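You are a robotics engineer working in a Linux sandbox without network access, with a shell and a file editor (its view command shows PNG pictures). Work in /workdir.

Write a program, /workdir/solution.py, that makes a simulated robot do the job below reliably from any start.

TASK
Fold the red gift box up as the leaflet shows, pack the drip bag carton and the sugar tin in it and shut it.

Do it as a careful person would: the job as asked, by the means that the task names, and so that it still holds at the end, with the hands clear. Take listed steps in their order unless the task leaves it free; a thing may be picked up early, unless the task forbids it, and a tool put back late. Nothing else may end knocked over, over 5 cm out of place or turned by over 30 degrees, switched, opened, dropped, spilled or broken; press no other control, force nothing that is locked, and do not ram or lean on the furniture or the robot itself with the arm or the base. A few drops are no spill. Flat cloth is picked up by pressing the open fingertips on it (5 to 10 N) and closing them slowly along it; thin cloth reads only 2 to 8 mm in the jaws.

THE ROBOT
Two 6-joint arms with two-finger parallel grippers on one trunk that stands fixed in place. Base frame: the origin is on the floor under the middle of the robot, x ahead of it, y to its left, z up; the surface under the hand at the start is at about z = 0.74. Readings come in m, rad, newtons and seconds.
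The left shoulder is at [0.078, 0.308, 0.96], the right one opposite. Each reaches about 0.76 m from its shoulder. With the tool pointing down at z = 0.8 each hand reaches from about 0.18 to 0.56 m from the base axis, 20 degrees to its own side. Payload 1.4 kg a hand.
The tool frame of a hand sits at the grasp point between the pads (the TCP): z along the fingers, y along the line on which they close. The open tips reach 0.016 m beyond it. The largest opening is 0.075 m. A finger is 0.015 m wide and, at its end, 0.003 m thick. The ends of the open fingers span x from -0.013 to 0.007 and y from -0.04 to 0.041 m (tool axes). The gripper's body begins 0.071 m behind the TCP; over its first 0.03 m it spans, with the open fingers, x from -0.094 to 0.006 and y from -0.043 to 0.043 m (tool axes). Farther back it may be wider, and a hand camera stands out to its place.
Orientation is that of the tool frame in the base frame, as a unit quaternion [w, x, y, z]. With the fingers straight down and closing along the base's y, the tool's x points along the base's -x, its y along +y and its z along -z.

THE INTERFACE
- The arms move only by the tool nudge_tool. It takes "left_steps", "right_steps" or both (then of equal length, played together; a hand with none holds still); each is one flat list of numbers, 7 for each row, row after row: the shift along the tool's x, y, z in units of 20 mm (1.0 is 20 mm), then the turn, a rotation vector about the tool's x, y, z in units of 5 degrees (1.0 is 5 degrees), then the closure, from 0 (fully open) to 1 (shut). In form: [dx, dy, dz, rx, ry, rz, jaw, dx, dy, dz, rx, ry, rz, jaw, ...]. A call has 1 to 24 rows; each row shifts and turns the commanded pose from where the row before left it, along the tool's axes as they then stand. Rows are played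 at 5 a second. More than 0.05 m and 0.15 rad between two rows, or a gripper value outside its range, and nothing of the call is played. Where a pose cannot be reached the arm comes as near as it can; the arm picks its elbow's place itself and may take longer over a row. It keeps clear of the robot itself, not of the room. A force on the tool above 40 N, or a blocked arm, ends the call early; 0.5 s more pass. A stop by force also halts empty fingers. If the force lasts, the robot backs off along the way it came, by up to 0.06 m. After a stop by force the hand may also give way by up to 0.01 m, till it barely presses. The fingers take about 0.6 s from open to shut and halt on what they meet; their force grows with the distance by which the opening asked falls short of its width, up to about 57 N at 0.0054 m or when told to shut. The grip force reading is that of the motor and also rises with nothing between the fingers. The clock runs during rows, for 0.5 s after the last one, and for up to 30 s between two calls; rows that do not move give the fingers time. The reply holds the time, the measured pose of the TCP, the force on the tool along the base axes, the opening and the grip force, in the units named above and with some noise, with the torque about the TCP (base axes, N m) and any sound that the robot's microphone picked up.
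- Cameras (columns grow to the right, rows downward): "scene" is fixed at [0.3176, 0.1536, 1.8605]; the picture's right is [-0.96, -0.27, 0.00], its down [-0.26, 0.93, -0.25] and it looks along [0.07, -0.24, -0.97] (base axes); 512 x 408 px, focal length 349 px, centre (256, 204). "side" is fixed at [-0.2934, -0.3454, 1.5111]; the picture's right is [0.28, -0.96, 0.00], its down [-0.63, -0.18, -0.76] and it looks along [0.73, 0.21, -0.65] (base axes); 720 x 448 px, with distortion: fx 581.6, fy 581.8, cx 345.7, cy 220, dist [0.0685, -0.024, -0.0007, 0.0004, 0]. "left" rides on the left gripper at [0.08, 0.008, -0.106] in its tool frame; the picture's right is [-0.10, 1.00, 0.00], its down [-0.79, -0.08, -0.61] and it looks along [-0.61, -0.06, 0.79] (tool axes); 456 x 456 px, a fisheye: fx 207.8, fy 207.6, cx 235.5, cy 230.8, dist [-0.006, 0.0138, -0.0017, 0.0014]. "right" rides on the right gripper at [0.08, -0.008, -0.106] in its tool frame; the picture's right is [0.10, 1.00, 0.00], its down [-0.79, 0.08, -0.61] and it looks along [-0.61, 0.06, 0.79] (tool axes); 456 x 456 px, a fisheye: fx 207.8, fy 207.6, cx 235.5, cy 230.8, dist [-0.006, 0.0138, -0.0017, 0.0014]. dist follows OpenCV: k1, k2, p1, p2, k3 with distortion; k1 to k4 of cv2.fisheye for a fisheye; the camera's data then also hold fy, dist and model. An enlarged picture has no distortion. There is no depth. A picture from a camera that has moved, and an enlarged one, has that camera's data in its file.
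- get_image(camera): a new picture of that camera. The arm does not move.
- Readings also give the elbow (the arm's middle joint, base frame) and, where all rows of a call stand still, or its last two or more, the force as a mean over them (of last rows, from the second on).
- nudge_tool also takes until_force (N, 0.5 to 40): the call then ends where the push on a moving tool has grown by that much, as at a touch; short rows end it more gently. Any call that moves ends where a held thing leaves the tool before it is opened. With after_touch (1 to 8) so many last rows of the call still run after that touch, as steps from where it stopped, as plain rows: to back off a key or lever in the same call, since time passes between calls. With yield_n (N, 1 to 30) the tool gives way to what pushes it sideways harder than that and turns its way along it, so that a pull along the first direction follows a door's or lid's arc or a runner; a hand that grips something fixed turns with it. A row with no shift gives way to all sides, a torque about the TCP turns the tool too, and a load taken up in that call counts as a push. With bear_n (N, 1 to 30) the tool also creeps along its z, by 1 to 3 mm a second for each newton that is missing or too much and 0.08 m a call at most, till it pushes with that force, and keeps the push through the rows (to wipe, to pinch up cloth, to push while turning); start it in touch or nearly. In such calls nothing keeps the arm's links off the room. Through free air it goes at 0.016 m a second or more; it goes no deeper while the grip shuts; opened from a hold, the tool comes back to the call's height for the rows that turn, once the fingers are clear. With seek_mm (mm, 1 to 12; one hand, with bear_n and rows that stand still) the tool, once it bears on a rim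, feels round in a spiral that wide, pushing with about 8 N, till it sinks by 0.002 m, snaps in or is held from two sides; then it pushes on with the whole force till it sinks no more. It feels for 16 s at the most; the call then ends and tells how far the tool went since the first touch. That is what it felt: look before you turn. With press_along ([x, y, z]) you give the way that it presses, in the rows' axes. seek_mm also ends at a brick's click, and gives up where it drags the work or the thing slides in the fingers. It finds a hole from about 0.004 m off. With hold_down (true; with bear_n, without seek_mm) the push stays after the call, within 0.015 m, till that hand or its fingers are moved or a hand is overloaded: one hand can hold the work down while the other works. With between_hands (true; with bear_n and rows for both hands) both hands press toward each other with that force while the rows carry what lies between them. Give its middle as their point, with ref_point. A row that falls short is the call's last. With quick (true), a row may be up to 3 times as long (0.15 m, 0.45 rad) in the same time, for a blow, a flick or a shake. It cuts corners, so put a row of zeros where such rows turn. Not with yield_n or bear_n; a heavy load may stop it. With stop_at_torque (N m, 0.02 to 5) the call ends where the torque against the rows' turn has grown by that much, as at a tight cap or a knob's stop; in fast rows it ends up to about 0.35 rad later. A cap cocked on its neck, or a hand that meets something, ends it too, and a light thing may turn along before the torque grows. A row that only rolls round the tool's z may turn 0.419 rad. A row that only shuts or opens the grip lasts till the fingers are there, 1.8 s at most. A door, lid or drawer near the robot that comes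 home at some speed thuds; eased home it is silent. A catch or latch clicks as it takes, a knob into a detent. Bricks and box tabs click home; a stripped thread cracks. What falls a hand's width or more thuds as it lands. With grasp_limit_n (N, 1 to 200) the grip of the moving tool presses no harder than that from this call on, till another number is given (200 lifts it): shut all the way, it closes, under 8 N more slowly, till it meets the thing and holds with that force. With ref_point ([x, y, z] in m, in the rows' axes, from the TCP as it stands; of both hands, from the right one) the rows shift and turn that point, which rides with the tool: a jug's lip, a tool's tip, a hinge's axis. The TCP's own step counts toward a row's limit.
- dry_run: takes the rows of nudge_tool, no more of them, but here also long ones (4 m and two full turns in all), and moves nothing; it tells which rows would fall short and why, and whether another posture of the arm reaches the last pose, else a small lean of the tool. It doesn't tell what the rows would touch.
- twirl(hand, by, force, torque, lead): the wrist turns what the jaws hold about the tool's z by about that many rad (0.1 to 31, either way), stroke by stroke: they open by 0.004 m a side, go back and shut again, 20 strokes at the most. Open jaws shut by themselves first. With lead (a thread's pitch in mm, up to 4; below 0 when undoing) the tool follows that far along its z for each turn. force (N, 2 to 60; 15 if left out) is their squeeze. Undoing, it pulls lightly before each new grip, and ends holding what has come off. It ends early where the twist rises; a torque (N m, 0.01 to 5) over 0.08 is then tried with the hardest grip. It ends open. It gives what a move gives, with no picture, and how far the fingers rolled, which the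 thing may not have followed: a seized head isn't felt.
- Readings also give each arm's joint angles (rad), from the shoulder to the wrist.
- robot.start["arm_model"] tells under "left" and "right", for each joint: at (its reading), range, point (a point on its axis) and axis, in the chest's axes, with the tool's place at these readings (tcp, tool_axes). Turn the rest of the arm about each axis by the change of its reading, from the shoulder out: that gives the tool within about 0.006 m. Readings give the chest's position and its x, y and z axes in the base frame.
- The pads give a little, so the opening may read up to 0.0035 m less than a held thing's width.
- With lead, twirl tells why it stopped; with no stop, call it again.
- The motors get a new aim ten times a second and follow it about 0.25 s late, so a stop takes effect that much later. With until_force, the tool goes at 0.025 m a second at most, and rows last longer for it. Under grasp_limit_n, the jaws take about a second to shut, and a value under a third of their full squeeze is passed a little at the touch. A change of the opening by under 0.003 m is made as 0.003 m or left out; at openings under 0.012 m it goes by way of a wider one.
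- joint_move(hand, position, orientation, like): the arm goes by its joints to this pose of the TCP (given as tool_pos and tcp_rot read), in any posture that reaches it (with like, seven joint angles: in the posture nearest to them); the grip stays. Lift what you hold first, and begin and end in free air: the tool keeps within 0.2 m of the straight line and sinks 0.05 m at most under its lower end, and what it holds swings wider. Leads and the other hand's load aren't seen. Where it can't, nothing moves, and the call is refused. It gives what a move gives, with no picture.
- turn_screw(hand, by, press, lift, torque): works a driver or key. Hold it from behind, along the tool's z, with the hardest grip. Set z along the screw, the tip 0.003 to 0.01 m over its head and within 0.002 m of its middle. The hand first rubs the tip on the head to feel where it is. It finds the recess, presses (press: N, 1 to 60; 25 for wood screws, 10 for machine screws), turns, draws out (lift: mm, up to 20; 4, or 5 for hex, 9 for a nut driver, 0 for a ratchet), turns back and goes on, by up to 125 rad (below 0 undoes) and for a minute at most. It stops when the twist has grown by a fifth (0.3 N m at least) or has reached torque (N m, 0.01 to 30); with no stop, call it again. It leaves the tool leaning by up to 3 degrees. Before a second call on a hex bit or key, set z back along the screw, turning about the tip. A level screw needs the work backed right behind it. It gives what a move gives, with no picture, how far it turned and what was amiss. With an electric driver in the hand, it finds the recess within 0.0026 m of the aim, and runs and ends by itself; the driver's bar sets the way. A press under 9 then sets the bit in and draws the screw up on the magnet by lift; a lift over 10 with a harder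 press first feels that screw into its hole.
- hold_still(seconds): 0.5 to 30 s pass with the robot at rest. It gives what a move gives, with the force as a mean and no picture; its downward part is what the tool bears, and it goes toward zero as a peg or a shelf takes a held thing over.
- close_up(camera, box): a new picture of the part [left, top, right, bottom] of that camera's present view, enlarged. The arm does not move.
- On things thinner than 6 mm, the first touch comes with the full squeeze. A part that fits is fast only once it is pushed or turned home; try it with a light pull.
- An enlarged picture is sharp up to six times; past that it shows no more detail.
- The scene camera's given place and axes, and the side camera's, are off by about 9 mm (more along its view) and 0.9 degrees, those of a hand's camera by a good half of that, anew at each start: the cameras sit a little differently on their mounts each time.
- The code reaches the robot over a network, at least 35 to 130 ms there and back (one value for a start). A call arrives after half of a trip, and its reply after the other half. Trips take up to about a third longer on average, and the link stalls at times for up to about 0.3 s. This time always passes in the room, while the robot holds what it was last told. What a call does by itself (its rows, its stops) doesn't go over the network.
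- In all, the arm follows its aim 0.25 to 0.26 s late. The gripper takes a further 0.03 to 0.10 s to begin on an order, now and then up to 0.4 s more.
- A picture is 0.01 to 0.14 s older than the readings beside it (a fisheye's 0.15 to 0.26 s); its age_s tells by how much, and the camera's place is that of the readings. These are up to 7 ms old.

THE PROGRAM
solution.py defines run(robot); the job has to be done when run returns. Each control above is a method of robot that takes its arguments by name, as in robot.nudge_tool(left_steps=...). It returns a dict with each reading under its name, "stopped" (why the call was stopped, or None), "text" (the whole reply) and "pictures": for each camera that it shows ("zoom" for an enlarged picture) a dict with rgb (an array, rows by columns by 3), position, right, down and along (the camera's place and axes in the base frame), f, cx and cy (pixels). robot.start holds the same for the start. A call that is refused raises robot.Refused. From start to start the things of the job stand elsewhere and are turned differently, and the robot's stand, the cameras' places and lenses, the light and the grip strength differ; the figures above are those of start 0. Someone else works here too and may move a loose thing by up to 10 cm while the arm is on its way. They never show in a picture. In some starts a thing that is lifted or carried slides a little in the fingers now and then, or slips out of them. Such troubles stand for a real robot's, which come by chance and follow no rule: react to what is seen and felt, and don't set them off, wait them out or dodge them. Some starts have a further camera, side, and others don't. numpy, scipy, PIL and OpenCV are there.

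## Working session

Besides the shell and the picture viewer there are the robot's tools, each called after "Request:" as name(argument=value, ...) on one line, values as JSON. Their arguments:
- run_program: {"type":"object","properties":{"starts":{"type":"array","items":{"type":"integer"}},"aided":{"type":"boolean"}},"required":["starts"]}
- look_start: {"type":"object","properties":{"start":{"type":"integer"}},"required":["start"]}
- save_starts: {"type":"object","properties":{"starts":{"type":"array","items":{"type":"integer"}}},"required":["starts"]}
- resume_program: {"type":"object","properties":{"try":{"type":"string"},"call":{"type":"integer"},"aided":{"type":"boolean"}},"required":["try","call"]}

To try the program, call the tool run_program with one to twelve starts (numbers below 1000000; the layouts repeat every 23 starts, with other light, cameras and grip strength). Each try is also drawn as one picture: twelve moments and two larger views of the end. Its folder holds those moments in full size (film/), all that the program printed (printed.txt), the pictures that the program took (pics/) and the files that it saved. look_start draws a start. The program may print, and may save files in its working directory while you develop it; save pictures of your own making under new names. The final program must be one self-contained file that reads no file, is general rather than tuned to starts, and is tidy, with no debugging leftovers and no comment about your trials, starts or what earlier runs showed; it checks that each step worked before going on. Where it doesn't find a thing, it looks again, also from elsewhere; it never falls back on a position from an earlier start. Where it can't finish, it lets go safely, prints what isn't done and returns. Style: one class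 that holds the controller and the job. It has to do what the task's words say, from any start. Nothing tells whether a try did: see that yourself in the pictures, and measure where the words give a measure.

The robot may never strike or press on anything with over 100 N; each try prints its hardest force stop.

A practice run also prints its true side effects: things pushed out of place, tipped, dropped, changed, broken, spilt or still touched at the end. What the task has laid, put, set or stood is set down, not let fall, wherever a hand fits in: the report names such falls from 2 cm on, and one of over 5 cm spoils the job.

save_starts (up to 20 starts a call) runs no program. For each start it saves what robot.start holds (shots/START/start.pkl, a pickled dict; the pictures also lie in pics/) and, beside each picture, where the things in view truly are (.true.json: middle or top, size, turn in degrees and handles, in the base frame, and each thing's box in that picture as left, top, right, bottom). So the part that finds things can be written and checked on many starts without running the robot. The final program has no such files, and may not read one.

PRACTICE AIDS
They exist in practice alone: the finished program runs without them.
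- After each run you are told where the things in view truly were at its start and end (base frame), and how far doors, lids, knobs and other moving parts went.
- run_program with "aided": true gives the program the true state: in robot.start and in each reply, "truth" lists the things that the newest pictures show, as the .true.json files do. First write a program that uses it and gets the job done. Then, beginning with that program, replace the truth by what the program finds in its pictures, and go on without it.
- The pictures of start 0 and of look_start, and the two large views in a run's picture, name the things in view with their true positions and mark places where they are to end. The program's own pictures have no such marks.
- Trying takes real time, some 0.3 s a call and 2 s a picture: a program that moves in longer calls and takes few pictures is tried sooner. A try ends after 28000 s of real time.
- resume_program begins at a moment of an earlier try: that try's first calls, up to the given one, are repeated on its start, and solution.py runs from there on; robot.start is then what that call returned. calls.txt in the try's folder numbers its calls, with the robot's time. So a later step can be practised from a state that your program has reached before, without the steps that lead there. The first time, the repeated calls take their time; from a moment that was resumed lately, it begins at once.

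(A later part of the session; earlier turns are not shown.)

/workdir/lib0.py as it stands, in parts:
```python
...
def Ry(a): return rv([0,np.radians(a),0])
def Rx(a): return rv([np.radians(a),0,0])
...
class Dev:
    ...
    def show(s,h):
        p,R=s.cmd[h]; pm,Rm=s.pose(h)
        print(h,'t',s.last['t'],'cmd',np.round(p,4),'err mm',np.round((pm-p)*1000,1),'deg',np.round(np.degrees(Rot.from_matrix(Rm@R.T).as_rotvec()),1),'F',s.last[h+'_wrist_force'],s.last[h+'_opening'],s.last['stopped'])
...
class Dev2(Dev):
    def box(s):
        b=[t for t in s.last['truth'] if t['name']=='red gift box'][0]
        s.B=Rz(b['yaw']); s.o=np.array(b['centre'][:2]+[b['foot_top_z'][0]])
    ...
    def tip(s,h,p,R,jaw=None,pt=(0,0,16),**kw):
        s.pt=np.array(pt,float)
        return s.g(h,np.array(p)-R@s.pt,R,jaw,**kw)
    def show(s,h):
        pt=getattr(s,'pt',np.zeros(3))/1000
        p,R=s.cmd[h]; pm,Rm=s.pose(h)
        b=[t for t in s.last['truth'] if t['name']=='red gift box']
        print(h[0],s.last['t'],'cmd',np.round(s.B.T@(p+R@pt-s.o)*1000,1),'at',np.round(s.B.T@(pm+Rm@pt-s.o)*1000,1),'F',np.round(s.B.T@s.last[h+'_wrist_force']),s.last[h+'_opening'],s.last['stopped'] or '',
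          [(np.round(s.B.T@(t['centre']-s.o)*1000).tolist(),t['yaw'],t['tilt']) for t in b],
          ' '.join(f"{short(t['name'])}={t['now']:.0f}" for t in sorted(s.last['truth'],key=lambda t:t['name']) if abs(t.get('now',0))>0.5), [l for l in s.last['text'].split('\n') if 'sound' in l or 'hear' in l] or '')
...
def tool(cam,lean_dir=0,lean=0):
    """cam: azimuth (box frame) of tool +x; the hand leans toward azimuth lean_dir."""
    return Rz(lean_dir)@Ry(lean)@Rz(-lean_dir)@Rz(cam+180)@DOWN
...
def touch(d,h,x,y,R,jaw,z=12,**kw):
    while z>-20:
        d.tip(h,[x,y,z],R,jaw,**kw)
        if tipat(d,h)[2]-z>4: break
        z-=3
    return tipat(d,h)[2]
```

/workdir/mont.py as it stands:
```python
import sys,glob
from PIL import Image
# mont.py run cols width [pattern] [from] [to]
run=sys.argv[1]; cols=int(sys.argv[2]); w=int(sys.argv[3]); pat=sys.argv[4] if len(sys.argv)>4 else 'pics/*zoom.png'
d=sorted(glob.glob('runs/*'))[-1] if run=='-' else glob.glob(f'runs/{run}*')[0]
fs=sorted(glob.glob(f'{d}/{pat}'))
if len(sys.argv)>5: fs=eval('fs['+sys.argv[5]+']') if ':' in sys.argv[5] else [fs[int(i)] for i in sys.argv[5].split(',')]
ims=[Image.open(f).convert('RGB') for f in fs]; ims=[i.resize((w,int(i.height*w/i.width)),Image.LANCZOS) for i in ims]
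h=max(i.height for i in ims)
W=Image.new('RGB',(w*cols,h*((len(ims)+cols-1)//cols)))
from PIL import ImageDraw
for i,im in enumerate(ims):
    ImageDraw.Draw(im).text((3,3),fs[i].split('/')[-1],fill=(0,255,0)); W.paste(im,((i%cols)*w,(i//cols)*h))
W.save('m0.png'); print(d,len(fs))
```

Request:
run_program(starts=[9], aided=true)

```text
start 9: the program ran to its end; ended at 70 s after 50 calls; force stops 0; side effects: gift box is still touched; picture: runs/006_start9/film.png
truly, at the start (base frame, m): red gift box middle [0.378, 0.034, 0.741], turned -80.0 degrees; drip bag carton middle [0.294, 0.412, 0.749], turned 19.0 degrees; red gift box inside top [0.382, 0.035, 0.743], turned -80.0 degrees; sugar tin middle [0.476, -0.268, 0.749], turned 172.0 degrees; red gift box left inner wall middle [0.344, 0.219, 0.741], turned to 0.0 degrees (shut 90.0, open 0.0); red gift box left wall top middle [0.35, 0.188, 0.741], turned to 0.0 degrees (shut 90.0, open 0.0); red gift box left outer wall middle [0.356, 0.155, 0.741], turned to -0.0 degrees (shut 90.0, open 0.0); red gift box left front ear middle [0.276, 0.131, 0.741], turned to -0.0 degrees (shut 90.0, open 0.0); red gift box left back ear middle [0.438, 0.161, 0.741], turned to 0.0 degrees (shut 90.0, open 0.0); red gift box left lid wing middle [0.522, 0.166, 0.741], turned to 0.0 degrees (shut 90.0, open 0.0); red gift box front wall middle [0.296, 0.019, 0.741], turned to 0.0 degrees (shut 90.0, open 0.0); red gift box back wall middle [0.46, 0.049, 0.741], turned to -0.0 degrees (shut 90.0, open 0.0); red gift box lid middle [0.54, 0.064, 0.741], turned to -0.0 degrees (shut 90.0, open 0.0); red gift box right inner wall middle [0.411, -0.151, 0.741], turned to 0.0 degrees (shut 90.0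, open 0.0); red gift box right front ear middle [0.317, -0.092, 0.741], turned to -0.0 degrees (shut 90.0, open 0.0); red gift box right outer wall middle [0.4, -0.087, 0.741], turned to -0.0 degrees (shut 90.0, open 0.0)
truly, at the end (base frame, m): red gift box middle [0.386, 0.034, 0.741], turned -76.0 degrees; drip bag carton middle [0.294, 0.412, 0.749], turned 19.0 degrees; red gift box inside top [0.39, 0.035, 0.743], turned -76.0 degrees; sugar tin middle [0.476, -0.268, 0.749], turned 172.0 degrees; red gift box left outer wall middle [0.356, 0.153, 0.742], turned to 0.0 degrees (shut 90.0, open 0.0); red gift box front wall middle [0.306, 0.013, 0.742], turned to 0.8 degrees (shut 90.0, open 0.0); red gift box right front ear middle [0.335, -0.097, 0.742], turned to -0.0 degrees (shut 90.0, open 0.0); red gift box left wall top middle [0.348, 0.185, 0.742], turned to -0.0 degrees (shut 90.0, open 0.0); red gift box left back ear middle [0.438, 0.164, 0.742], turned to 0.0 degrees (shut 90.0, open 0.0); red gift box left front ear middle [0.279, 0.124, 0.742], turned to 0.0 degrees (shut 90.0, open 0.0); red gift box left inner wall middle [0.34, 0.216, 0.742], turned to -0.0 degrees (shut 90.0, open 0.0); red gift box back wall middle [0.468, 0.054, 0.742], turned to 0.0 degrees (shut 90.0, open 0.0); red gift box right outer wall middle [0.417, -0.086, 0.742], turned to 0.0 degrees (shut 90.0, open 0.0); red gift box right wall top middle [0.425, -0.117, 0.742], turned to -0.0 degrees (shut 90.0, open 0.0); red gift box left lid wing middle [0.522, 0.175, 0.742], turned to 0.0 degrees (shut 90.0, open 0.0); red gift box right inner wall middle [0.433, -0.149, 0.742], turned to -0.0 degrees (shut 90.0, open 0.0)
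truly, parts that move: red gift box left inner wall turns from 90 (shut) to 0 (open) degrees: 0 at the start, 0 to 0 on the way, -0 at the end; red gift box left wall top turns from 90 (shut) to 0 (open) degrees: 0 at the start, 0 to 0 on the way, -0 at the end; red gift box left outer wall turns from 90 (shut) to 0 (open) degrees: -0 at the start, -0 to -0 on the way, 0 at the end; red gift box left front ear turns from 90 (shut) to 0 (open) degrees: -0 at the start, -0 to -0 on the way, 0 at the end; red gift box left back ear turns from 90 (shut) to 0 (open) degrees: 0 at the start, 0 to 0 on the way, 0 at the end; red gift box left lid wing turns from 90 (shut) to 0 (open) degrees: 0 at the start, 0 to 0 on the way, 0 at the end; red gift box front wall turns from 90 (shut) to 0 (open) degrees: 0 at the start, 0 to 0.8 on the way, 0.8 at the end; red gift box back wall turns from 90 (shut) to 0 (open) degrees: -0 at the start, -0 to -0 on the way, 0 at the end
17.6  -17.3] F [ 1. -3.  2.] 0.0  [([0.0, 1.0, 1.0], -79.0, 0)]  
r 23.5 cmd [  50.  -107.8  -12.4] at [  50.8 -117.5  -16.9] F [-0. -2.  0.] 0.0  [([0.0, 1.0, 1.0], -79.0, 0)]  
r 24.3 cmd [  50.  -107.2   -7.8] at [  51.5 -117.5  -15.3] F [-1. -1. -2.] 0.0  [([0.0, 1.0, 1.0], -79.0, 0)]  
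r 25.1 cmd [  50.  -106.2   -3.2] at [  52.6 -117.5  -10.8] F [-3. -0. -4.] 0.0  [([0.0, 1.0, 1.0], -79.0, 0)]  
r 25.9 cmd [  50.  -104.7    1.3] at [  53.9 -117.3   -6.5] F [ 0. -1. -1.] 0.0  [([0.0, 1.0, 1.0], -79.0, 0)]  
r 26.6 cmd [  50.  -100.8    9.9] at [  55.5 -116.8   -0.3] F [-0. -2. -2.] 0.0  [([0.0, 2.0, 1.0], -79.0, 0)]  
r 27.6 cmd [ 50.  -90.9   8.7] at [ 49.6 -97.1   7.2] F [ 2. -1. -1.] 0.0  [([1.0, 8.0, 1.0], -76.0, 0)] FW=1 
r 28.4 cmd [ 50.  -83.7  12.6] at [ 47.  -86.1  12.1] F [ 1. -1. -0.] 0.0  [([1.0, 8.0, 1.0], -76.0, 0)] FW=1 
r 29.2 cmd [ 50.  -75.   19.2] at [ 48.6 -77.7  18.5] F [ 2. -1. -0.] 0.0  [([1.0, 8.0, 1.0], -76.0, 0)] FW=1 
r 29.9 cmd [ 50.  -90.4   3.9] at [ 48.7 -90.5   5.1] F [ 0. -0.  1.] 0.0  [([1.0, 8.0, 1.0], -76.0, 0)] FW=1 
r 30.7 cmd [ 50.  -75.   19.2] at [ 50.4 -78.4  17. ] F [ 0.  0. -3.] 0.0  [([1.0, 8.0, 1.0], -76.0, 0)] FW=1 
r 31.5 cmd [ 50.  -57.7  24.7] at [ 48.1 -57.2  27.6] F [ 1. -2.  1.] 0.0  [([1.0, 8.0, 1.0], -76.0, 0)] FW=1 
r 32.3 cmd [ 50. -81.  15.] at [ 51.4 -82.6  12.2] F [-1.  1. -1.] 0.0  [([1.0, 8.0, 1.0], -76.0, 0)] FW=1 
r 33.1 cmd [ 50.  -57.7  24.7] at [ 47.7 -57.8  27.1] F [-1. -1. -0.] 0.0  [([1.0, 8.0, 1.0], -76.0, 0)] FW=1 
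r 33.9 cmd [ 50.  -46.7  24.2] at [ 50.1 -47.9  25.4] F [ 1. -1.  0.] 0.0  [([1.0, 8.0, 1.0], -76.0, 0)] FW=1 
r 34.6 cmd [ 50.  -75.   19.2] at [ 52.2 -77.   17. ] F [-2.  2. -2.] 0.0  [([1.0, 8.0, 1.0], -76.0, 0)] FW=1 
r 35.4 cmd [ 50.  -54.   24.9] at [ 49.3 -55.1  27.2] F [ 2. -2.  0.] 0.0  [([1.0, 8.0, 1.0], -76.0, 0)] FW=1 
r 36.2 cmd [ 50.  -39.6  22.3] at [ 50.8 -41.4  23.2] F [ 2. -2.  1.] 0.0  [([1.0, 8.0, 1.0], -76.0, 0)] FW=1 
r 37.0 cmd [ 50.  -54.   24.9] at [ 51.9 -55.3  22.5] F [-1.  1. -2.] 0.0  [([1.0, 8.0, 1.0], -76.0, 0)] FW=1 
r 37.8 cmd [ 50. -81.  15.] at [ 50.9 -82.1  13.2] F [-2.  1. -1.] 0.0  [([1.0, 8.0, 1.0], -76.0, 0)] FW=1 
r 48.6 cmd [ 50. -81.  15.] at [ 50.6 -82.1  13. ] F [0. 1. 0.] 0.0  [([1.0, 8.0, 1.0], -76.0, 0)] FW=1 
r 59.1 cmd [ 50. -81.  15.] at [ 50.6 -82.1  13. ] F [-0.  1. -1.] 0.0  [([1.0, 8.0, 1.0], -76.0, 0)] FW=1 
r 69.7 cmd [ 50. -81.  15.] at [ 50.6 -82.1  13. ] F [-0.  0. -0.] 0.0  [([1.0, 8.0, 1.0], -76.0, 0)] FW=1
```

```bash
cd /workdir; head -28 $(ls -d runs/* | tail -1)/printed.txt; python3 mont.py - 3 450 'pics/*[mt].png' 2:
```

```text
l 2.4 cmd [-60.  -0.  60.] at [-59.3   1.8  62.4] F [-1.  1.  2.] 0.0  [([0.0, 0.0, 1.0], -80.0, 0)]  
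l 3.4 cmd [-60.  -0.  12.] at [-58.4   0.7  14. ] F [-0.  1.  1.] 0.0  [([0.0, 0.0, 1.0], -80.0, 0)]  
l 4.1 cmd [-60.  -0.   9.] at [-58.9   0.6  12.9] F [-1.  0.  2.] 0.0  [([0.0, 0.0, 1.0], -80.0, 0)]  
l 4.9 cmd [-60.  -0.   6.] at [-58.8   0.4  12.5] F [-2. -2.  5.] 0.0  [([0.0, 0.0, 1.0], -80.0, 0)]  
l 5.8 cmd [-60.   -0.    2.5] at [-59.5   0.9  11.9] F [-2. -0.  8.] 0.0  [([0.0, 0.0, 1.0], -80.0, 0)]  
r 9.7 cmd [  50. -124.   60.] at [  50.4 -126.3   60.1] F [ 4. -1.  1.] 0.0  [([0.0, 0.0, 1.0], -80.0, 0)]  
r 10.7 cmd [  50. -124.   12.] at [  47.6 -124.3   11.6] F [0. 0. 1.] 0.0  [([0.0, 0.0, 1.0], -80.0, 0)]  
r 11.5 cmd [  50. -124.    9.] at [  48.3 -124.3    9. ] F [-0. -0.  0.] 0.0  [([0.0, 0.0, 1.0], -80.0, 0)]  
r 12.3 cmd [  50. -124.    6.] at [  48.2 -124.2    6.4] F [-0.  1.  0.] 0.0  [([0.0, 0.0, 1.0], -80.0, 0)]  
r 13.1 cmd [  50. -124.    3.] at [  48.1 -124.1    3.5] F [-0. -0. -0.] 0.0  [([0.0, 0.0, 1.0], -80.0, 0)]  
r 13.8 cmd [  50. -124.    0.] at [  49.1 -124.6    0.4] F [-1. -0.  0.] 0.0  [([0.0, 0.0, 1.0], -80.0, 0)]  
r 14.6 cmd [  50. -124.   -3.] at [  48.6 -124.    -2.1] F [0. 0. 1.] 0.0  [([0.0, 0.0, 1.0], -80.0, 0)]  
r 15.4 cmd [  50. -124.   -6.] at [  49.6 -124.7   -5.6] F [ 0. -0.  1.] 0.0  [([0.0, 0.0, 1.0], -80.0, 0)]  
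r 16.2 cmd [  50. -124.   -9.] at [  50.4 -125.4   -9.3] F [-1.  0.  1.] 0.0  [([0.0, 0.0, 1.0], -80.0, 0)]  
r 17.1 cmd [  50. -124.  -12.] at [  49.2 -124.7  -11.2] F [ 0.  0. -0.] 0.0  [([0.0, 0.0, 1.0], -80.0, 0)]  
r 17.9 cmd [  50. -124.  -15.] at [  48.9 -124.7  -14.2] F [-1. -0.  0.] 0.0  [([0.0, 0.0, 1.0], -80.0, 0)]  
r 18.6 cmd [  50. -124.  -18.] at [  48.8 -124.2  -17.1] F [ 0. -0.  0.] 0.0  [([0.0, 0.0, 1.0], -80.0, 0)]  
r 19.4 cmd [  50.  -124.   -17.1] at [  48.7 -124.1  -17. ] F [-1. -1.  1.] 0.0  [([0.0, 0.0, 1.0], -80.0, 0)]  
r 20.2 cmd [  50.  -120.   -17.1] at [  50.1 -122.   -17.6] F [ 1. -2.  1.] 0.0  [([0.0, 0.0, 1.0], -80.0, 0)]  
r 21.0 cmd [  50.  -116.   -17.1] at [  50.3 -118.3  -17.4] F [ 0. -1.  1.] 0.0  [([0.0, 0.0, 1.0], -79.0, 0)]  
r 21.8 cmd [  50.  -112.   -17.1] at [  50.7 -117.7  -17. ] F [ 0. -1.  0.] 0.0  [([0.0, 0.0, 1.0], -79.0, 0)]  
r 22.6 cmd [  50.  -108.   -17.1] at [  51.  -117.6  -17.3] F [ 1. -3.  2.] 0.0  [([0.0, 1.0, 1.0], -79.0, 0)]  
r 23.5 cmd [  50.  -107.8  -12.4] at [  50.8 -117.5  -16.9] F [-0. -2.  0.] 0.0  [([0.0, 1.0, 1.0], -79.0, 0)]  
r 24.3 cmd [  50.  -107.2   -7.8] at [  51.5 -117.5  -15.3] F [-1. -1. -2.] 0.0  [([0.0, 1.0, 1.0], -79.0, 0)]  
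r 25.1 cmd [  50.  -106.2   -3.2] at [  52.6 -117.5  -10.8] F [-3. -0. -4.] 0.0  [([0.0, 1.0, 1.0], -79.0, 0)]  
r 25.9 cmd [  50.  -104.7    1.3] at [  53.9 -117.3   -6.5] F [ 0. -1. -1.] 0.0  [([0.0, 1.0, 1.0], -79.0, 0)]  
r 26.6 cmd [  50.  -100.8    9.9] at [  55.5 -116.8   -0.3] F [-0. -2. -2.] 0.0  [([0.0, 2.0, 1.0], -79.0, 0)]  
r 27.6 cmd [ 50.  -90.9   8.7] at [ 49.6 -97.1   7.2] F [ 2. -1. -1.] 0.0  [([1.0, 8.0, 1.0], -76.0, 0)] FW=1 
runs/006_start9 6
```

View /workdir/m0.png

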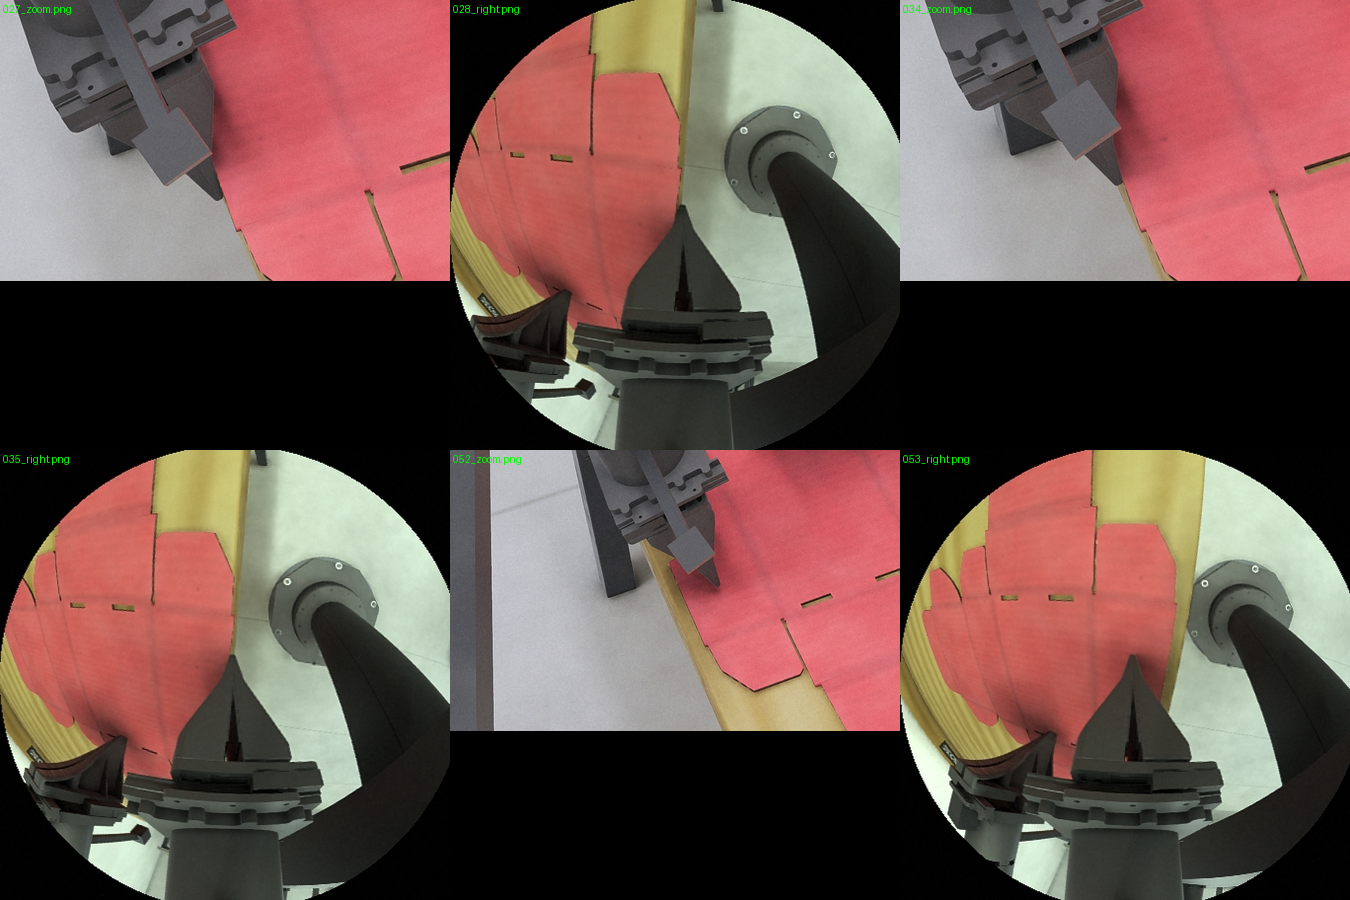

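```bash
cd /workdir; cat >> lib0.py <<'E'
import builtins
def print(*a):
    with open('log.txt','a') as f: builtins.print(*a,file=f)
def arc(d,h,R,jaw,z,lst,hinge,out,**kw):
    for a,r in lst:
        d.tip(h,np.r_[np.array(hinge)+np.array(out)*r*np.cos(np.radians(a)),z+r*np.sin(np.radians(a))],R,jaw,**kw)
E
sed -i "s/\[(np.round(s.B.T@(t\['centre'\]-s.o)\*1000).tolist(),t\['yaw'\],t\['tilt'\]) for t in b\]/*['B%d,%d,%d y%d t%d'%(*np.round(s.B.T@(t['centre']-s.o)*1000),t['yaw'],t['tilt']) for t in b]/" lib0.py
cat > L <<'E'
#!/bin/bash
d=$(ls -d /workdir/runs/${1}* | tail -1); cat $(find $d -name log.txt) | sed 's/  */ /g; s/\[ /[/g; s/ \]/]/g'
E
chmod +x L
cat lib0.py > solution.py; cat >> solution.py <<'E'
def run(robot):
    d=Dev2(robot); d.box(); d.cams=robot.start['pictures']
    RL=tool(200,190,30)
    d.tip('left',[-20,0,60],RL,1)
    z=touch(d,'left',-20,0,RL,1); d.tip('left',[-20,0,z-10],RL,1)
    RR=Ry(15)@tool(-90,0,0)
    d.tip('right',[226,0,60],RR,1)
    z=touch(d,'right',226,0,RR,1)
    for x in (226,222,218,214,210): d.tip('right',[x,0,z],RR,1)
    robot.get_image(camera='right')
    arc(d,'right',RR,1,z,[(a,117) for a in (2,4,6,9,12,16,20)],(93,0),(1,0))
    robot.get_image(camera='right')
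    arc(d,'right',RR,1,z,[(15,110),(10,100),(10,80),(10,60),(15,45),(30,45),(15,45),(45,45),(15,45),(60,45),(30,45),(75,45),(90,45),(45,45),(15,45)],(93,0),(1,0))
    robot.get_image(camera='right')
    for i in range(3):
        d.last=robot.hold_still(seconds=10); d.show('right')
E
```

```text
(no output)
```

Request:
run_program(starts=[9], aided=true)

```text
start 9: the program ran to its end; ended at 67 s after 44 calls; force stops 0; side effects: gift box is still touched; picture: runs/007_start9/film.png
truly, at the start (base frame, m): red gift box middle [0.378, 0.034, 0.741], turned -80.0 degrees; drip bag carton middle [0.294, 0.412, 0.749], turned 19.0 degrees; red gift box inside top [0.382, 0.035, 0.743], turned -80.0 degrees; sugar tin middle [0.476, -0.268, 0.749], turned 172.0 degrees; red gift box left inner wall middle [0.344, 0.219, 0.741], turned to 0.0 degrees (shut 90.0, open 0.0); red gift box left wall top middle [0.35, 0.188, 0.741], turned to 0.0 degrees (shut 90.0, open 0.0); red gift box left outer wall middle [0.356, 0.155, 0.741], turned to -0.0 degrees (shut 90.0, open 0.0); red gift box left front ear middle [0.276, 0.131, 0.741], turned to -0.0 degrees (shut 90.0, open 0.0); red gift box left back ear middle [0.438, 0.161, 0.741], turned to 0.0 degrees (shut 90.0, open 0.0); red gift box left lid wing middle [0.522, 0.166, 0.741], turned to 0.0 degrees (shut 90.0, open 0.0); red gift box front wall middle [0.296, 0.019, 0.741], turned to 0.0 degrees (shut 90.0, open 0.0); red gift box back wall middle [0.46, 0.049, 0.741], turned to -0.0 degrees (shut 90.0, open 0.0); red gift box lid middle [0.54, 0.064, 0.741], turned to -0.0 degrees (shut 90.0, open 0.0); red gift box right inner wall middle [0.411, -0.151, 0.741], turned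 to 0.0 degrees (shut 90.0, open 0.0); red gift box right front ear middle [0.317, -0.092, 0.741], turned to -0.0 degrees (shut 90.0, open 0.0); red gift box right outer wall middle [0.4, -0.087, 0.741], turned to -0.0 degrees (shut 90.0, open 0.0)
truly, at the end (base frame, m): red gift box middle [0.378, 0.034, 0.741], turned -80.0 degrees; drip bag carton middle [0.294, 0.412, 0.749], turned 19.0 degrees; red gift box inside top [0.382, 0.034, 0.743], turned -80.0 degrees; sugar tin middle [0.476, -0.268, 0.749], turned 172.0 degrees; red gift box right wall top middle [0.406, -0.12, 0.742], turned to 0.5 degrees (shut 90.0, open 0.0); red gift box right outer wall middle [0.4, -0.087, 0.742], turned to 0.6 degrees (shut 90.0, open 0.0); red gift box right inner wall middle [0.412, -0.152, 0.743], turned to 0.3 degrees (shut 90.0, open 0.0); red gift box left outer wall middle [0.356, 0.154, 0.742], turned to 0.0 degrees (shut 90.0, open 0.0); red gift box back wall middle [0.46, 0.049, 0.741], turned to -0.0 degrees (shut 90.0, open 0.0); red gift box right front ear middle [0.318, -0.093, 0.742], turned to 0.0 degrees (shut 90.0, open 0.0); red gift box right back ear middle [0.479, -0.063, 0.742], turned to 0.0 degrees (shut 90.0, open 0.0); red gift box front wall middle [0.296, 0.019, 0.742], turned to 0.0 degrees (shut 90.0, open 0.0); red gift box left back ear middle [0.438, 0.16, 0.742], turned to 0.0 degrees (shut 90.0, open 0.0); red gift box left front ear middle [0.277, 0.13, 0.742], turned to 0.0 degrees (shut 90.0, open 0.0); red gift box left wall top middle [0.35, 0.187, 0.742], turned to -0.0 degrees (shut 90.0, open 0.0); red gift box left inner wall middle [0.344, 0.219, 0.742], turned to -0.0 degrees (shut 90.0, open 0.0)
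truly, parts that move: red gift box left inner wall turns from 90 (shut) to 0 (open) degrees: 0 at the start, 0 to 0 on the way, -0 at the end; red gift box left wall top turns from 90 (shut) to 0 (open) degrees: 0 at the start, 0 to 0 on the way, -0 at the end; red gift box left outer wall turns from 90 (shut) to 0 (open) degrees: -0 at the start, -0 to -0 on the way, 0 at the end; red gift box left front ear turns from 90 (shut) to 0 (open) degrees: -0 at the start, -0 to -0 on the way, 0 at the end; red gift box left back ear turns from 90 (shut) to 0 (open) degrees: 0 at the start, 0 to 0 on the way, 0 at the end; red gift box left lid wing turns from 90 (shut) to 0 (open) degrees: 0 at the start, 0 to 0 on the way, 0 at the end; red gift box front wall turns from 90 (shut) to 0 (open) degrees: 0 at the start, 0 to 0 on the way, 0 at the end; red gift box back wall turns from 90 (shut) to 0 (open) degrees: -0 at the start, -0 to -0 on the way, -0 at the end
```

```bash
cd /workdir; ./L; python3 mont.py - 3 450 'pics/*right.png' 1:
```

```text
l 2.4 cmd [-20. 0. 60.] at [-19.5 2.3 61.9] F [-2. -2. 1.] 0.0 B0,0,1 y-80 t0 
l 3.4 cmd [-20. 0. 12.] at [-18.4 1.5 14.2] F [-0. -1. 2.] 0.0 B0,0,1 y-80 t0 
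l 4.1 cmd [-20. 0. 9.] at [-18.2 1.2 13.7] F [-1. -0. 2.] 0.0 B0,0,1 y-80 t0 
l 4.9 cmd [-20. 0. 3.7] at [-18.5 1.1 12.9] F [-2. -2. 6.] 0.0 B0,0,1 y-80 t0 
r 7.8 cmd [226. -0. 60.] at [225.2 0.4 61.7] F [0. -3. 1.] 0.0 B0,0,1 y-80 t0 
r 9.0 cmd [226. -0. 12.] at [226.7 0.6 12.1] F [-1. -4. 1.] 0.0 B0,0,1 y-80 t0 
r 9.8 cmd [226. -0. 9.] at [225.5 1.4 10.1] F [0. -1. 0.] 0.0 B0,0,1 y-80 t0 
r 10.6 cmd [226. -0. 6.] at [225.8 0.4 6.9] F [0. 0. 0.] 0.0 B0,0,1 y-80 t0 
r 11.4 cmd [226. -0. 3.] at [226. 0.8 3.8] F [-0. 0. 0.] 0.0 B0,0,1 y-80 t0 
r 12.2 cmd [226. -0. 0.] at [226.9 1.1 1.9] F [-1. -0. 0.] 0.0 B0,0,1 y-80 t0 
r 12.9 cmd [226. -0. -3.] at [226.4 1.2 1.] F [1. -2. 2.] 0.0 B0,0,1 y-80 t0 
r 13.7 cmd [226. -0. 1.] at [227.2 1.1 1.9] F [0. 0. 1.] 0.0 B0,0,1 y-80 t0 
r 14.5 cmd [222. 0. 1.] at [224.9 1.5 1.8] F [2. 2. 0.] 0.0 B0,0,1 y-80 t0 
r 15.3 cmd [218. -0. 1.] at [224.4 1.4 1.6] F [2. -0. 1.] 0.0 B0,0,1 y-80 t0 
r 16.1 cmd [214. -0. 1.] at [222. 1.1 1.5] F [2. 0. 3.] 0.0 B0,0,1 y-80 t0 
r 16.9 cmd [210. 0. 1.] at [221.7 1.1 1.3] F [4. 1. 4.] 0.0 B0,0,1 y-80 t0 
r 17.7 cmd [209.9 0. 5.1] at [2.143e+02 -2.000e-01 2.400e+00] F [0. 1. -0.] 0.0 B0,0,1 y-80 t0 
r 18.5 cmd [209.7 -0. 9.2] at [214.2 -0.6 4.6] F [1. -0. -1.] 0.0 B0,0,1 y-80 t0 ROW=1 
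r 19.2 cmd [209.4 0. 13.2] at [213.9 -0.9 9.] F [0. 1. -1.] 0.0 B0,0,1 y-80 t0 ROW=1 
r 20.1 cmd [208.6 -0. 19.3] at [212.4 -1.3 15.6] F [1. -1. -1.] 0.0 B0,0,1 y-80 t0 ROW=1 
r 20.8 cmd [207.4 -0. 25.3] at [211.1 -0.7 21.9] F [-0. -0. 0.] 0.0 B0,0,1 y-80 t0 ROW=1 
r 21.6 cmd [205.5 -0. 33.3] at [209.6 -1.1 29.4] F [0. 0. 0.] 0.0 B0,0,1 y-80 t0 ROW=1 
r 22.4 cmd [202.9 -0. 41.] at [206.3 -0.8 36.9] F [1. -2. -0.] 0.0 B0,0,1 y-80 t0 ROW=1 
r 23.3 cmd [199.3 0. 29.5] at [202.1 2.6 31.1] F [1. -0. 0.] 0.0 B0,0,1 y-80 t0 ROW=1 
r 24.0 cmd [191.5 0. 18.4] at [193.9 1. 18.8] F [0. 1. 1.] 0.0 B0,0,1 y-80 t0 ROW=1 
r 24.8 cmd [171.8 -0. 14.9] at [173.8 -0.7 15.9] F [0. -0. -1.] 0.0 B0,0,1 y-80 t0 ROW=1 
r 25.6 cmd [152.1 0. 11.4] at [154.5 -0.6 11.5] F [-0. -0. 1.] 0.0 B0,0,1 y-80 t0 ROW=1 
r 26.4 cmd [136.5 -0. 12.7] at [1.375e+02 -1.000e-01 1.270e+01] F [1. -3. 1.] 0.0 B0,0,1 y-80 t0 ROW=1 
r 27.2 cmd [132. -0. 23.5] at [133.4 -2.4 18.3] F [1. 0. -1.] 0.0 B0,0,1 y-80 t0 ROW=1 
r 28.0 cmd [136.5 -0. 12.7] at [135.1 1.9 16.2] F [-0. -1. 1.] 0.0 B0,0,1 y-80 t0 ROW=1 
r 28.7 cmd [124.8 -0. 32.8] at [126.2 -2.2 28.7] F [-0. 4. -1.] 0.0 B0,0,1 y-80 t0 ROW=1 
r 29.5 cmd [136.5 -0. 12.7] at [134.2 0.7 15.9] F [-0. -2. 1.] 0.0 B0,0,2 y-80 t0 ROW=1 
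r 30.5 cmd [115.5 -0. 40.] at [116.8 -1.1 37.1] F [-2. 4. -1.] 0.0 B0,0,1 y-80 t0 ROW=1 
r 31.3 cmd [132. -0. 23.5] at [130.5 1.8 25.7] F [0. 1. 0.] 0.0 B0,0,1 y-80 t0 ROW=1 
r 32.2 cmd [104.6 0. 44.5] at [105.5 -2.1 41.1] F [-0. -1. 1.] 0.0 B0,0,1 y-80 t0 ROW=1 
r 33.0 cmd [93. -0. 46.] at [94.5 -2.1 44.5] F [0. -1. 0.] 0.0 B0,0,1 y-80 t0 ROW=1 
r 34.0 cmd [124.8 -0. 32.8] at [124.5 -1.2 32.1] F [-1. 1. 0.] 0.0 B0,0,1 y-80 t0 ROW=1 
r 34.9 cmd [136.5 -0. 12.7] at [136.5 0.8 14.9] F [-1. 3. -1.] 0.0 B0,0,1 y-80 t0 ROW=1 
r 45.6 cmd [136.5 -0. 12.7] at [136.7 -0. 14.1] F [0. -0. 0.] 0.0 B0,0,1 y-80 t0 ROW=1 
r 56.1 cmd [136.5 -0. 12.7] at [136.8 -0. 14.1] F [-0. 1. 1.] 0.0 B0,0,1 y-80 t0 ROW=1 
r 66.7 cmd [136.5 -0. 12.7] at [136.8 -0. 14.1] F [0. 1. 1.] 0.0 B0,0,1 y-80 t0 ROW=1 
runs/007_start9 3
```

View /workdir/m0.png

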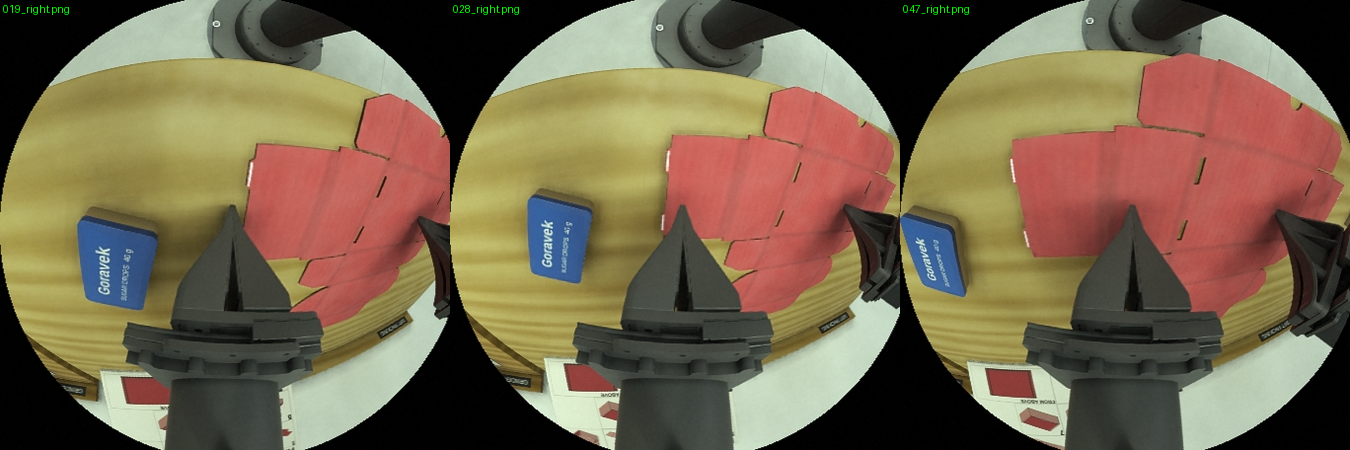

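```bash
cd /workdir; echo "np.set_printoptions(suppress=True,linewidth=200)" >> lib0.py
cat lib0.py > solution.py; cat >> solution.py <<'E'
def run(robot):
    d=Dev2(robot); d.box(); d.cams=robot.start['pictures']
    RR=Ry(15)@tool(-90,0,0); z=2
    for x in (206,202): d.tip('right',[x,0,z+1],RR,1)
    arc(d,'right',RR,1,z,[(a,108) for a in (2,4,6,9,12,16,20)],(93,0),(1,0))
    robot.get_image(camera='right')
    RR=Ry(45)@tool(-90,0,0)
    arc(d,'right',RR,1,z,[(30,100),(10,110),(45,100),(20,110),(45,70),(45,45),(60,45),(30,45),(75,45),(90,45),(45,45),(15,45)],(93,0),(1,0))
    robot.get_image(camera='right')
    for i in range(3):
        d.last=robot.hold_still(seconds=10); d.show('right')
E
```

```text
(no output)
```

Request:
resume_program(try="007_start9", call=17, aided=true)

```text
start 9: the program ran to its end; ended at 68 s after 26 calls; force stops 0; side effects: gift box is still touched; picture: runs/008_start9/film.png
truly, at the start (base frame, m): red gift box middle [0.378, 0.034, 0.741], turned -80.0 degrees; drip bag carton middle [0.294, 0.412, 0.749], turned 19.0 degrees; red gift box inside top [0.382, 0.035, 0.743], turned -80.0 degrees; sugar tin middle [0.476, -0.268, 0.749], turned 172.0 degrees; red gift box left inner wall middle [0.344, 0.219, 0.741], turned to 0.0 degrees (shut 90.0, open 0.0); red gift box left wall top middle [0.35, 0.188, 0.741], turned to 0.0 degrees (shut 90.0, open 0.0); red gift box left outer wall middle [0.356, 0.155, 0.741], turned to -0.0 degrees (shut 90.0, open 0.0); red gift box left front ear middle [0.276, 0.131, 0.741], turned to -0.0 degrees (shut 90.0, open 0.0); red gift box left back ear middle [0.438, 0.161, 0.741], turned to 0.0 degrees (shut 90.0, open 0.0); red gift box left lid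 wing middle [0.522, 0.166, 0.741], turned to 0.0 degrees (shut 90.0, open 0.0); red gift box front wall middle [0.296, 0.019, 0.741], turned to 0.0 degrees (shut 90.0, open 0.0); red gift box back wall middle [0.46, 0.049, 0.741], turned to -0.0 degrees (shut 90.0, open 0.0); red gift box lid middle [0.54, 0.064, 0.741], turned to -0.0 degrees (shut 90.0, open 0.0); red gift box right inner wall middle [0.411, -0.151, 0.741], turned to 0.0 degrees (shut 90.0, open 0.0); red gift box right front ear middle [0.317, -0.092, 0.741], turned to -0.0 degrees (shut 90.0, open 0.0); red gift box right outer wall middle [0.4, -0.087, 0.741], turned to -0.0 degrees (shut 90.0, open 0.0)
truly, at the end (base frame, m): red gift box middle [0.378, 0.041, 0.741], turned -80.0 degrees; drip bag carton middle [0.294, 0.412, 0.749], turned 19.0 degrees; red gift box inside top [0.381, 0.041, 0.743], turned -80.0 degrees; sugar tin middle [0.476, -0.268, 0.749], turned 172.0 degrees; red gift box right wall top middle [0.404, -0.113, 0.742], turned to 0.8 degrees (shut 90.0, open 0.0); red gift box right outer wall middle [0.398, -0.08, 0.741], turned to -0.0 degrees (shut 90.0, open 0.0); red gift box right inner wall middle [0.41, -0.145, 0.742], turned to 1.0 degrees (shut 90.0, open 0.0); red gift box back wall middle [0.46, 0.055, 0.741], turned to -0.0 degrees (shut 90.0, open 0.0); red gift box right front ear middle [0.316, -0.085, 0.742], turned to 0.0 degrees (shut 90.0, open 0.0); red gift box right back ear middle [0.478, -0.057, 0.742], turned to 0.0 degrees (shut 90.0, open 0.0); red gift box left outer wall middle [0.357, 0.162, 0.742], turned to 0.0 degrees (shut 90.0, open 0.0); red gift box front wall middle [0.296, 0.027, 0.742], turned to 0.0 degrees (shut 90.0, open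 0.0); red gift box left back ear middle [0.439, 0.167, 0.742], turned to 0.0 degrees (shut 90.0, open 0.0); red gift box left front ear middle [0.277, 0.139, 0.742], turned to 0.0 degrees (shut 90.0, open 0.0); red gift box left wall top middle [0.351, 0.194, 0.742], turned to -0.0 degrees (shut 90.0, open 0.0); red gift box left inner wall middle [0.345, 0.226, 0.742], turned to -0.0 degrees (shut 90.0, open 0.0)
truly, parts that move: red gift box left inner wall turns from 90 (shut) to 0 (open) degrees: 0 at the start, 0 to 0 on the way, -0 at the end; red gift box left wall top turns from 90 (shut) to 0 (open) degrees: 0 at the start, 0 to 0 on the way, -0 at the end; red gift box left outer wall turns from 90 (shut) to 0 (open) degrees: -0 at the start, -0 to -0 on the way, 0 at the end; red gift box left front ear turns from 90 (shut) to 0 (open) degrees: -0 at the start, -0 to -0 on the way, 0 at the end; red gift box left back ear turns from 90 (shut) to 0 (open) degrees: 0 at the start, 0 to 0 on the way, 0 at the end; red gift box left lid wing turns from 90 (shut) to 0 (open) degrees: 0 at the start, 0 to 0 on the way, 0 at the end; red gift box front wall turns from 90 (shut) to 0 (open) degrees: 0 at the start, 0 to 0 on the way, 0 at the end; red gift box back wall turns from 90 (shut) to 0 (open) degrees: -0 at the start, -0 to -0 on the way, -0 at the end
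```

```bash
cd /workdir; ./L; python3 mont.py - 3 450 'pics/*right.png'
```

```text
r 17.7 cmd [206. -0. 3.] at [211.9 0.5 1.7] F [3. -1. 1.] 0.0 B-1,0,1 y-80 t0 
r 18.5 cmd [202. -0. 3.] at [211.2 0.8 1.7] F [5. -2. 3.] 0.0 B-2,0,1 y-80 t0 
r 19.3 cmd [200.9 -0. 5.8] at [209.9 0.6 2.] F [6. 4. -2.] 0.0 B-3,1,1 y-80 t0 
r 20.1 cmd [200.7 0. 9.5] at [209.2 -0.1 2.9] F [4. 0. -1.] 0.0 B-3,1,1 y-80 t0 
r 21.0 cmd [200.4 -0. 13.3] at [207.1 -0.2 8.] F [4. 4. -2.] 0.0 B-6,0,1 y-80 t0 ROW=2 RWT=1 
r 21.8 cmd [199.7 -0. 18.9] at [205.9 -0.8 13.5] F [3. 2. -2.] 0.0 B-7,0,1 y-80 t0 RIW=2 ROW=3 RWT=2 
r 22.6 cmd [198.6 0. 24.5] at [204.6 -1.1 18.6] F [1. -0. 0.] 0.0 B-7,0,1 y-80 t0 RIW=3 ROW=4 RWT=3 
r 23.4 cmd [196.8 -0. 31.8] at [190.1 -2.5 27.8] F [1. -3. 1.] 0.0 B-7,0,1 y-80 t0 RIW=1 RWT=1 
r 24.2 cmd [194.5 0. 38.9] at [187.2 -2.6 34.7] F [0. -0. -1.] 0.0 B-7,0,1 y-80 t0 RIW=1 RWT=1 
r 25.8 cmd [179.6 -0. 52.] at [168.3 -2. 53.4] F [-1. -2. 1.] 0.0 B-7,0,1 y-80 t0 RIW=1 RWT=1 
r 26.8 cmd [201.3 -0. 21.1] at [189.2 -1.5 22.9] F [0. -0. 0.] 0.0 B-7,0,2 y-80 t0 RIW=1 RWT=1 
r 28.0 cmd [163.7 -0. 72.7] at [155.6 0.9 70.8] F [1. 2. -0.] 0.0 B-7,0,1 y-80 t0 RIW=1 RWT=1 
r 29.0 cmd [196.4 -0. 39.6] at [184.6 -1.3 41.6] F [-2. -2. 0.] 0.0 B-7,0,1 y-80 t0 RIW=1 RWT=1 
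r 30.0 cmd [142.5 -0. 51.5] at [133.1 -1.4 52.5] F [-1. 2. -1.] 0.0 B-7,0,1 y-80 t0 RIW=1 RWT=1 
r 30.8 cmd [124.8 0. 33.8] at [114.5 -0.3 39.] F [0. -2. 2.] 0.0 B-7,0,1 y-80 t0 RIW=1 RWT=1 
r 31.5 cmd [115.5 -0. 41.] at [104.9 -3.8 42.] F [1. 2. -2.] 0.0 B-7,0,1 y-80 t0 RIW=1 RWT=1 
r 32.3 cmd [132. -0. 24.5] at [119.9 -3.1 27.9] F [0. -3. 1.] 0.0 B-7,0,1 y-80 t0 RIW=1 RWT=1 
r 33.3 cmd [104.6 -0. 45.5] at [93.9 -2.1 47.5] F [1. 3. -1.] 0.0 B-7,0,1 y-80 t0 RIW=1 RWT=1 
r 34.1 cmd [93. -0. 47.] at [81.8 -3.6 48.8] F [1. 4. -1.] 0.0 B-7,0,1 y-80 t0 RIW=1 RWT=1 
r 35.1 cmd [124.8 0. 33.8] at [115.6 -2.4 37.1] F [0. -4. 1.] 0.0 B-7,0,1 y-80 t0 RIW=1 RWT=1 
r 35.9 cmd [136.5 -0. 13.6] at [126.2 -4.7 16.3] F [0. -3. 1.] 0.0 B-7,0,1 y-80 t0 RIW=1 RWT=1 
r 46.5 cmd [136.5 -0. 13.6] at [126.5 -3.7 16.7] F [-0. -2. -0.] 0.0 B-7,0,1 y-80 t0 RIW=1 RWT=1 
r 57.1 cmd [136.5 -0. 13.6] at [126.5 -3.7 16.7] F [-1. -0. 1.] 0.0 B-7,1,1 y-80 t0 RIW=1 RWT=1 
r 67.7 cmd [136.5 -0. 13.6] at [126.5 -3.7 16.7] F [-0. -0. 0.] 0.0 B-7,1,1 y-80 t0 RIW=1 RWT=1 
runs/008_start9 3
```

```bash
cd /workdir; cat lib0.py > solution.py; cat >> solution.py <<'E'
def run(robot):
    import os
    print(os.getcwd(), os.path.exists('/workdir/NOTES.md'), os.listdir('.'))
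    d=Dev2(robot); d.box(); d.cams=robot.start['pictures']
    RL=tool(180,180,35)
    d.tip('left',[0,40,60],RL,0.5)
    z=touch(d,'left',0,40,RL,0.5); d.tip('left',[0,40,z-8],RL,0.5)
    d.tip('left',[0,-5,z-8],RL,0.5,step=0.005)
    d.tip('left',[0,0,z+20],RL,0.5)
    d.box()
    d.tip('left',[-65,5,z+20],RL,0.4)
    d.tip('left',[-65,5,z-12],RL,0.4)
    RR=Rx(25)@tool(0,0,10)
    d.tip('right',[40,-135,60],RR,1)
    d.tip('right',[40,-135,-25],RR,1)
    RR=Rx(50)@tool(0,0,10)
    d.tip('right',[40,-125,-12],RR,1)
    d.tip('right',[40,-104,-12],RR,1)
    robot.get_image(camera='right')
    z=2
    arc(d,'right',RR,1,z,[(0,48),(10,48),(20,46),(0,46),(30,45),(10,45),(45,42),(15,42),(60,40),(30,40),(75,40),(30,40),(90,40),(40,40)],(40,-54),(0,-1))
    for i in range(2):
        d.last=robot.hold_still(seconds=10); d.show('right')
    arc(d,'right',RR,1,z,[(70,40),(90,40)],(40,-54),(0,-1))
    d.last=robot.hold_still(seconds=20); d.show('right')
    arc(d,'right',RR,1,z,[(70,40),(40,40),(75,40),(105,40),(75,40),(50,40),(90,40),(120,40),(90,40),(60,40),(100,40),(135,40),(100,40),(70,40)],(40,-54),(0,-1))
    robot.get_image(camera='right')
    for i in range(3):
        d.last=robot.hold_still(seconds=20); d.show('right')
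E
```

```text
(no output)
```

Request:
run_program(starts=[9], aided=true)

```text
start 9: the program ran to its end; ended at 145 s after 49 calls; force stops 0; side effects: gift box is still touched; picture: runs/009_start9/film.png
truly, at the start (base frame, m): red gift box middle [0.378, 0.034, 0.741], turned -80.0 degrees; drip bag carton middle [0.294, 0.412, 0.749], turned 19.0 degrees; red gift box inside top [0.382, 0.035, 0.743], turned -80.0 degrees; sugar tin middle [0.476, -0.268, 0.749], turned 172.0 degrees; red gift box left inner wall middle [0.344, 0.219, 0.741], turned to 0.0 degrees (shut 90.0, open 0.0); red gift box left wall top middle [0.35, 0.188, 0.741], turned to 0.0 degrees (shut 90.0, open 0.0); red gift box left outer wall middle [0.356, 0.155, 0.741], turned to -0.0 degrees (shut 90.0, open 0.0); red gift box left front ear middle [0.276, 0.131, 0.741], turned to -0.0 degrees (shut 90.0, open 0.0); red gift box left back ear middle [0.438, 0.161, 0.741], turned to 0.0 degrees (shut 90.0, open 0.0); red gift box left lid wing middle [0.522, 0.166, 0.741], turned to 0.0 degrees (shut 90.0, open 0.0); red gift box front wall middle [0.296, 0.019, 0.741], turned to 0.0 degrees (shut 90.0, open 0.0); red gift box back wall middle [0.46, 0.049, 0.741], turned to -0.0 degrees (shut 90.0, open 0.0); red gift box lid middle [0.54, 0.064, 0.741], turned to -0.0 degrees (shut 90.0, open 0.0); red gift box right inner wall middle [0.411, -0.151, 0.741], turned to 0.0 degrees (shut 90.0, open 0.0); red gift box right front ear middle [0.317, -0.092, 0.741], turned to -0.0 degrees (shut 90.0, open 0.0); red gift box right outer wall middle [0.4, -0.087, 0.741], turned to -0.0 degrees (shut 90.0, open 0.0)
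truly, at the end (base frame, m): red gift box middle [0.366, 0.025, 0.741], turned -79.0 degrees; drip bag carton middle [0.294, 0.412, 0.749], turned 19.0 degrees; red gift box inside top [0.37, 0.026, 0.743], turned -79.0 degrees; sugar tin middle [0.476, -0.268, 0.749], turned 172.0 degrees; red gift box left outer wall middle [0.343, 0.146, 0.741], turned to 0.0 degrees (shut 90.0, open 0.0); red gift box right front ear middle [0.306, -0.102, 0.742], turned to 0.0 degrees (shut 90.0, open 0.0); red gift box left wall top middle [0.336, 0.178, 0.742], turned to -0.0 degrees (shut 90.0, open 0.0); red gift box right outer wall middle [0.389, -0.096, 0.741], turned to -0.0 degrees (shut 90.0, open 0.0); red gift box left back ear middle [0.425, 0.152, 0.742], turned to 0.0 degrees (shut 90.0, open 0.0); red gift box right wall top middle [0.395, -0.128, 0.742], turned to 0.0 degrees (shut 90.0, open 0.0); red gift box left front ear middle [0.264, 0.121, 0.742], turned to -0.0 degrees (shut 90.0, open 0.0); red gift box left inner wall middle [0.33, 0.21, 0.742], turned to 0.0 degrees (shut 90.0, open 0.0); red gift box right inner wall middle [0.401, -0.16, 0.742], turned to -0.0 degrees (shut 90.0, open 0.0); red gift box back wall middle [0.448, 0.041, 0.741], turned to 0.0 degrees (shut 90.0, open 0.0); red gift box front wall middle [0.284, 0.01, 0.742], turned to 0.0 degrees (shut 90.0, open 0.0); red gift box right back ear middle [0.468, -0.071, 0.742], turned to 0.0 degrees (shut 90.0, open 0.0)
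truly, parts that move: red gift box left inner wall turns from 90 (shut) to 0 (open) degrees: 0 at the start, 0 to 0 on the way, 0 at the end; red gift box left wall top turns from 90 (shut) to 0 (open) degrees: 0 at the start, 0 to 0 on the way, -0 at the end; red gift box left outer wall turns from 90 (shut) to 0 (open) degrees: -0 at the start, -0 to -0 on the way, 0 at the end; red gift box left front ear turns from 90 (shut) to 0 (open) degrees: -0 at the start, -0 to -0 on the way, -0 at the end; red gift box left back ear turns from 90 (shut) to 0 (open) degrees: 0 at the start, 0 to 0 on the way, 0 at the end; red gift box left lid wing turns from 90 (shut) to 0 (open) degrees: 0 at the start, 0 to 0 on the way, 0 at the end; red gift box front wall turns from 90 (shut) to 0 (open) degrees: 0 at the start, 0 to 0 on the way, 0 at the end; red gift box back wall turns from 90 (shut) to 0 (open) degrees: -0 at the start, -0 to -0 on the way, 0 at the end
```

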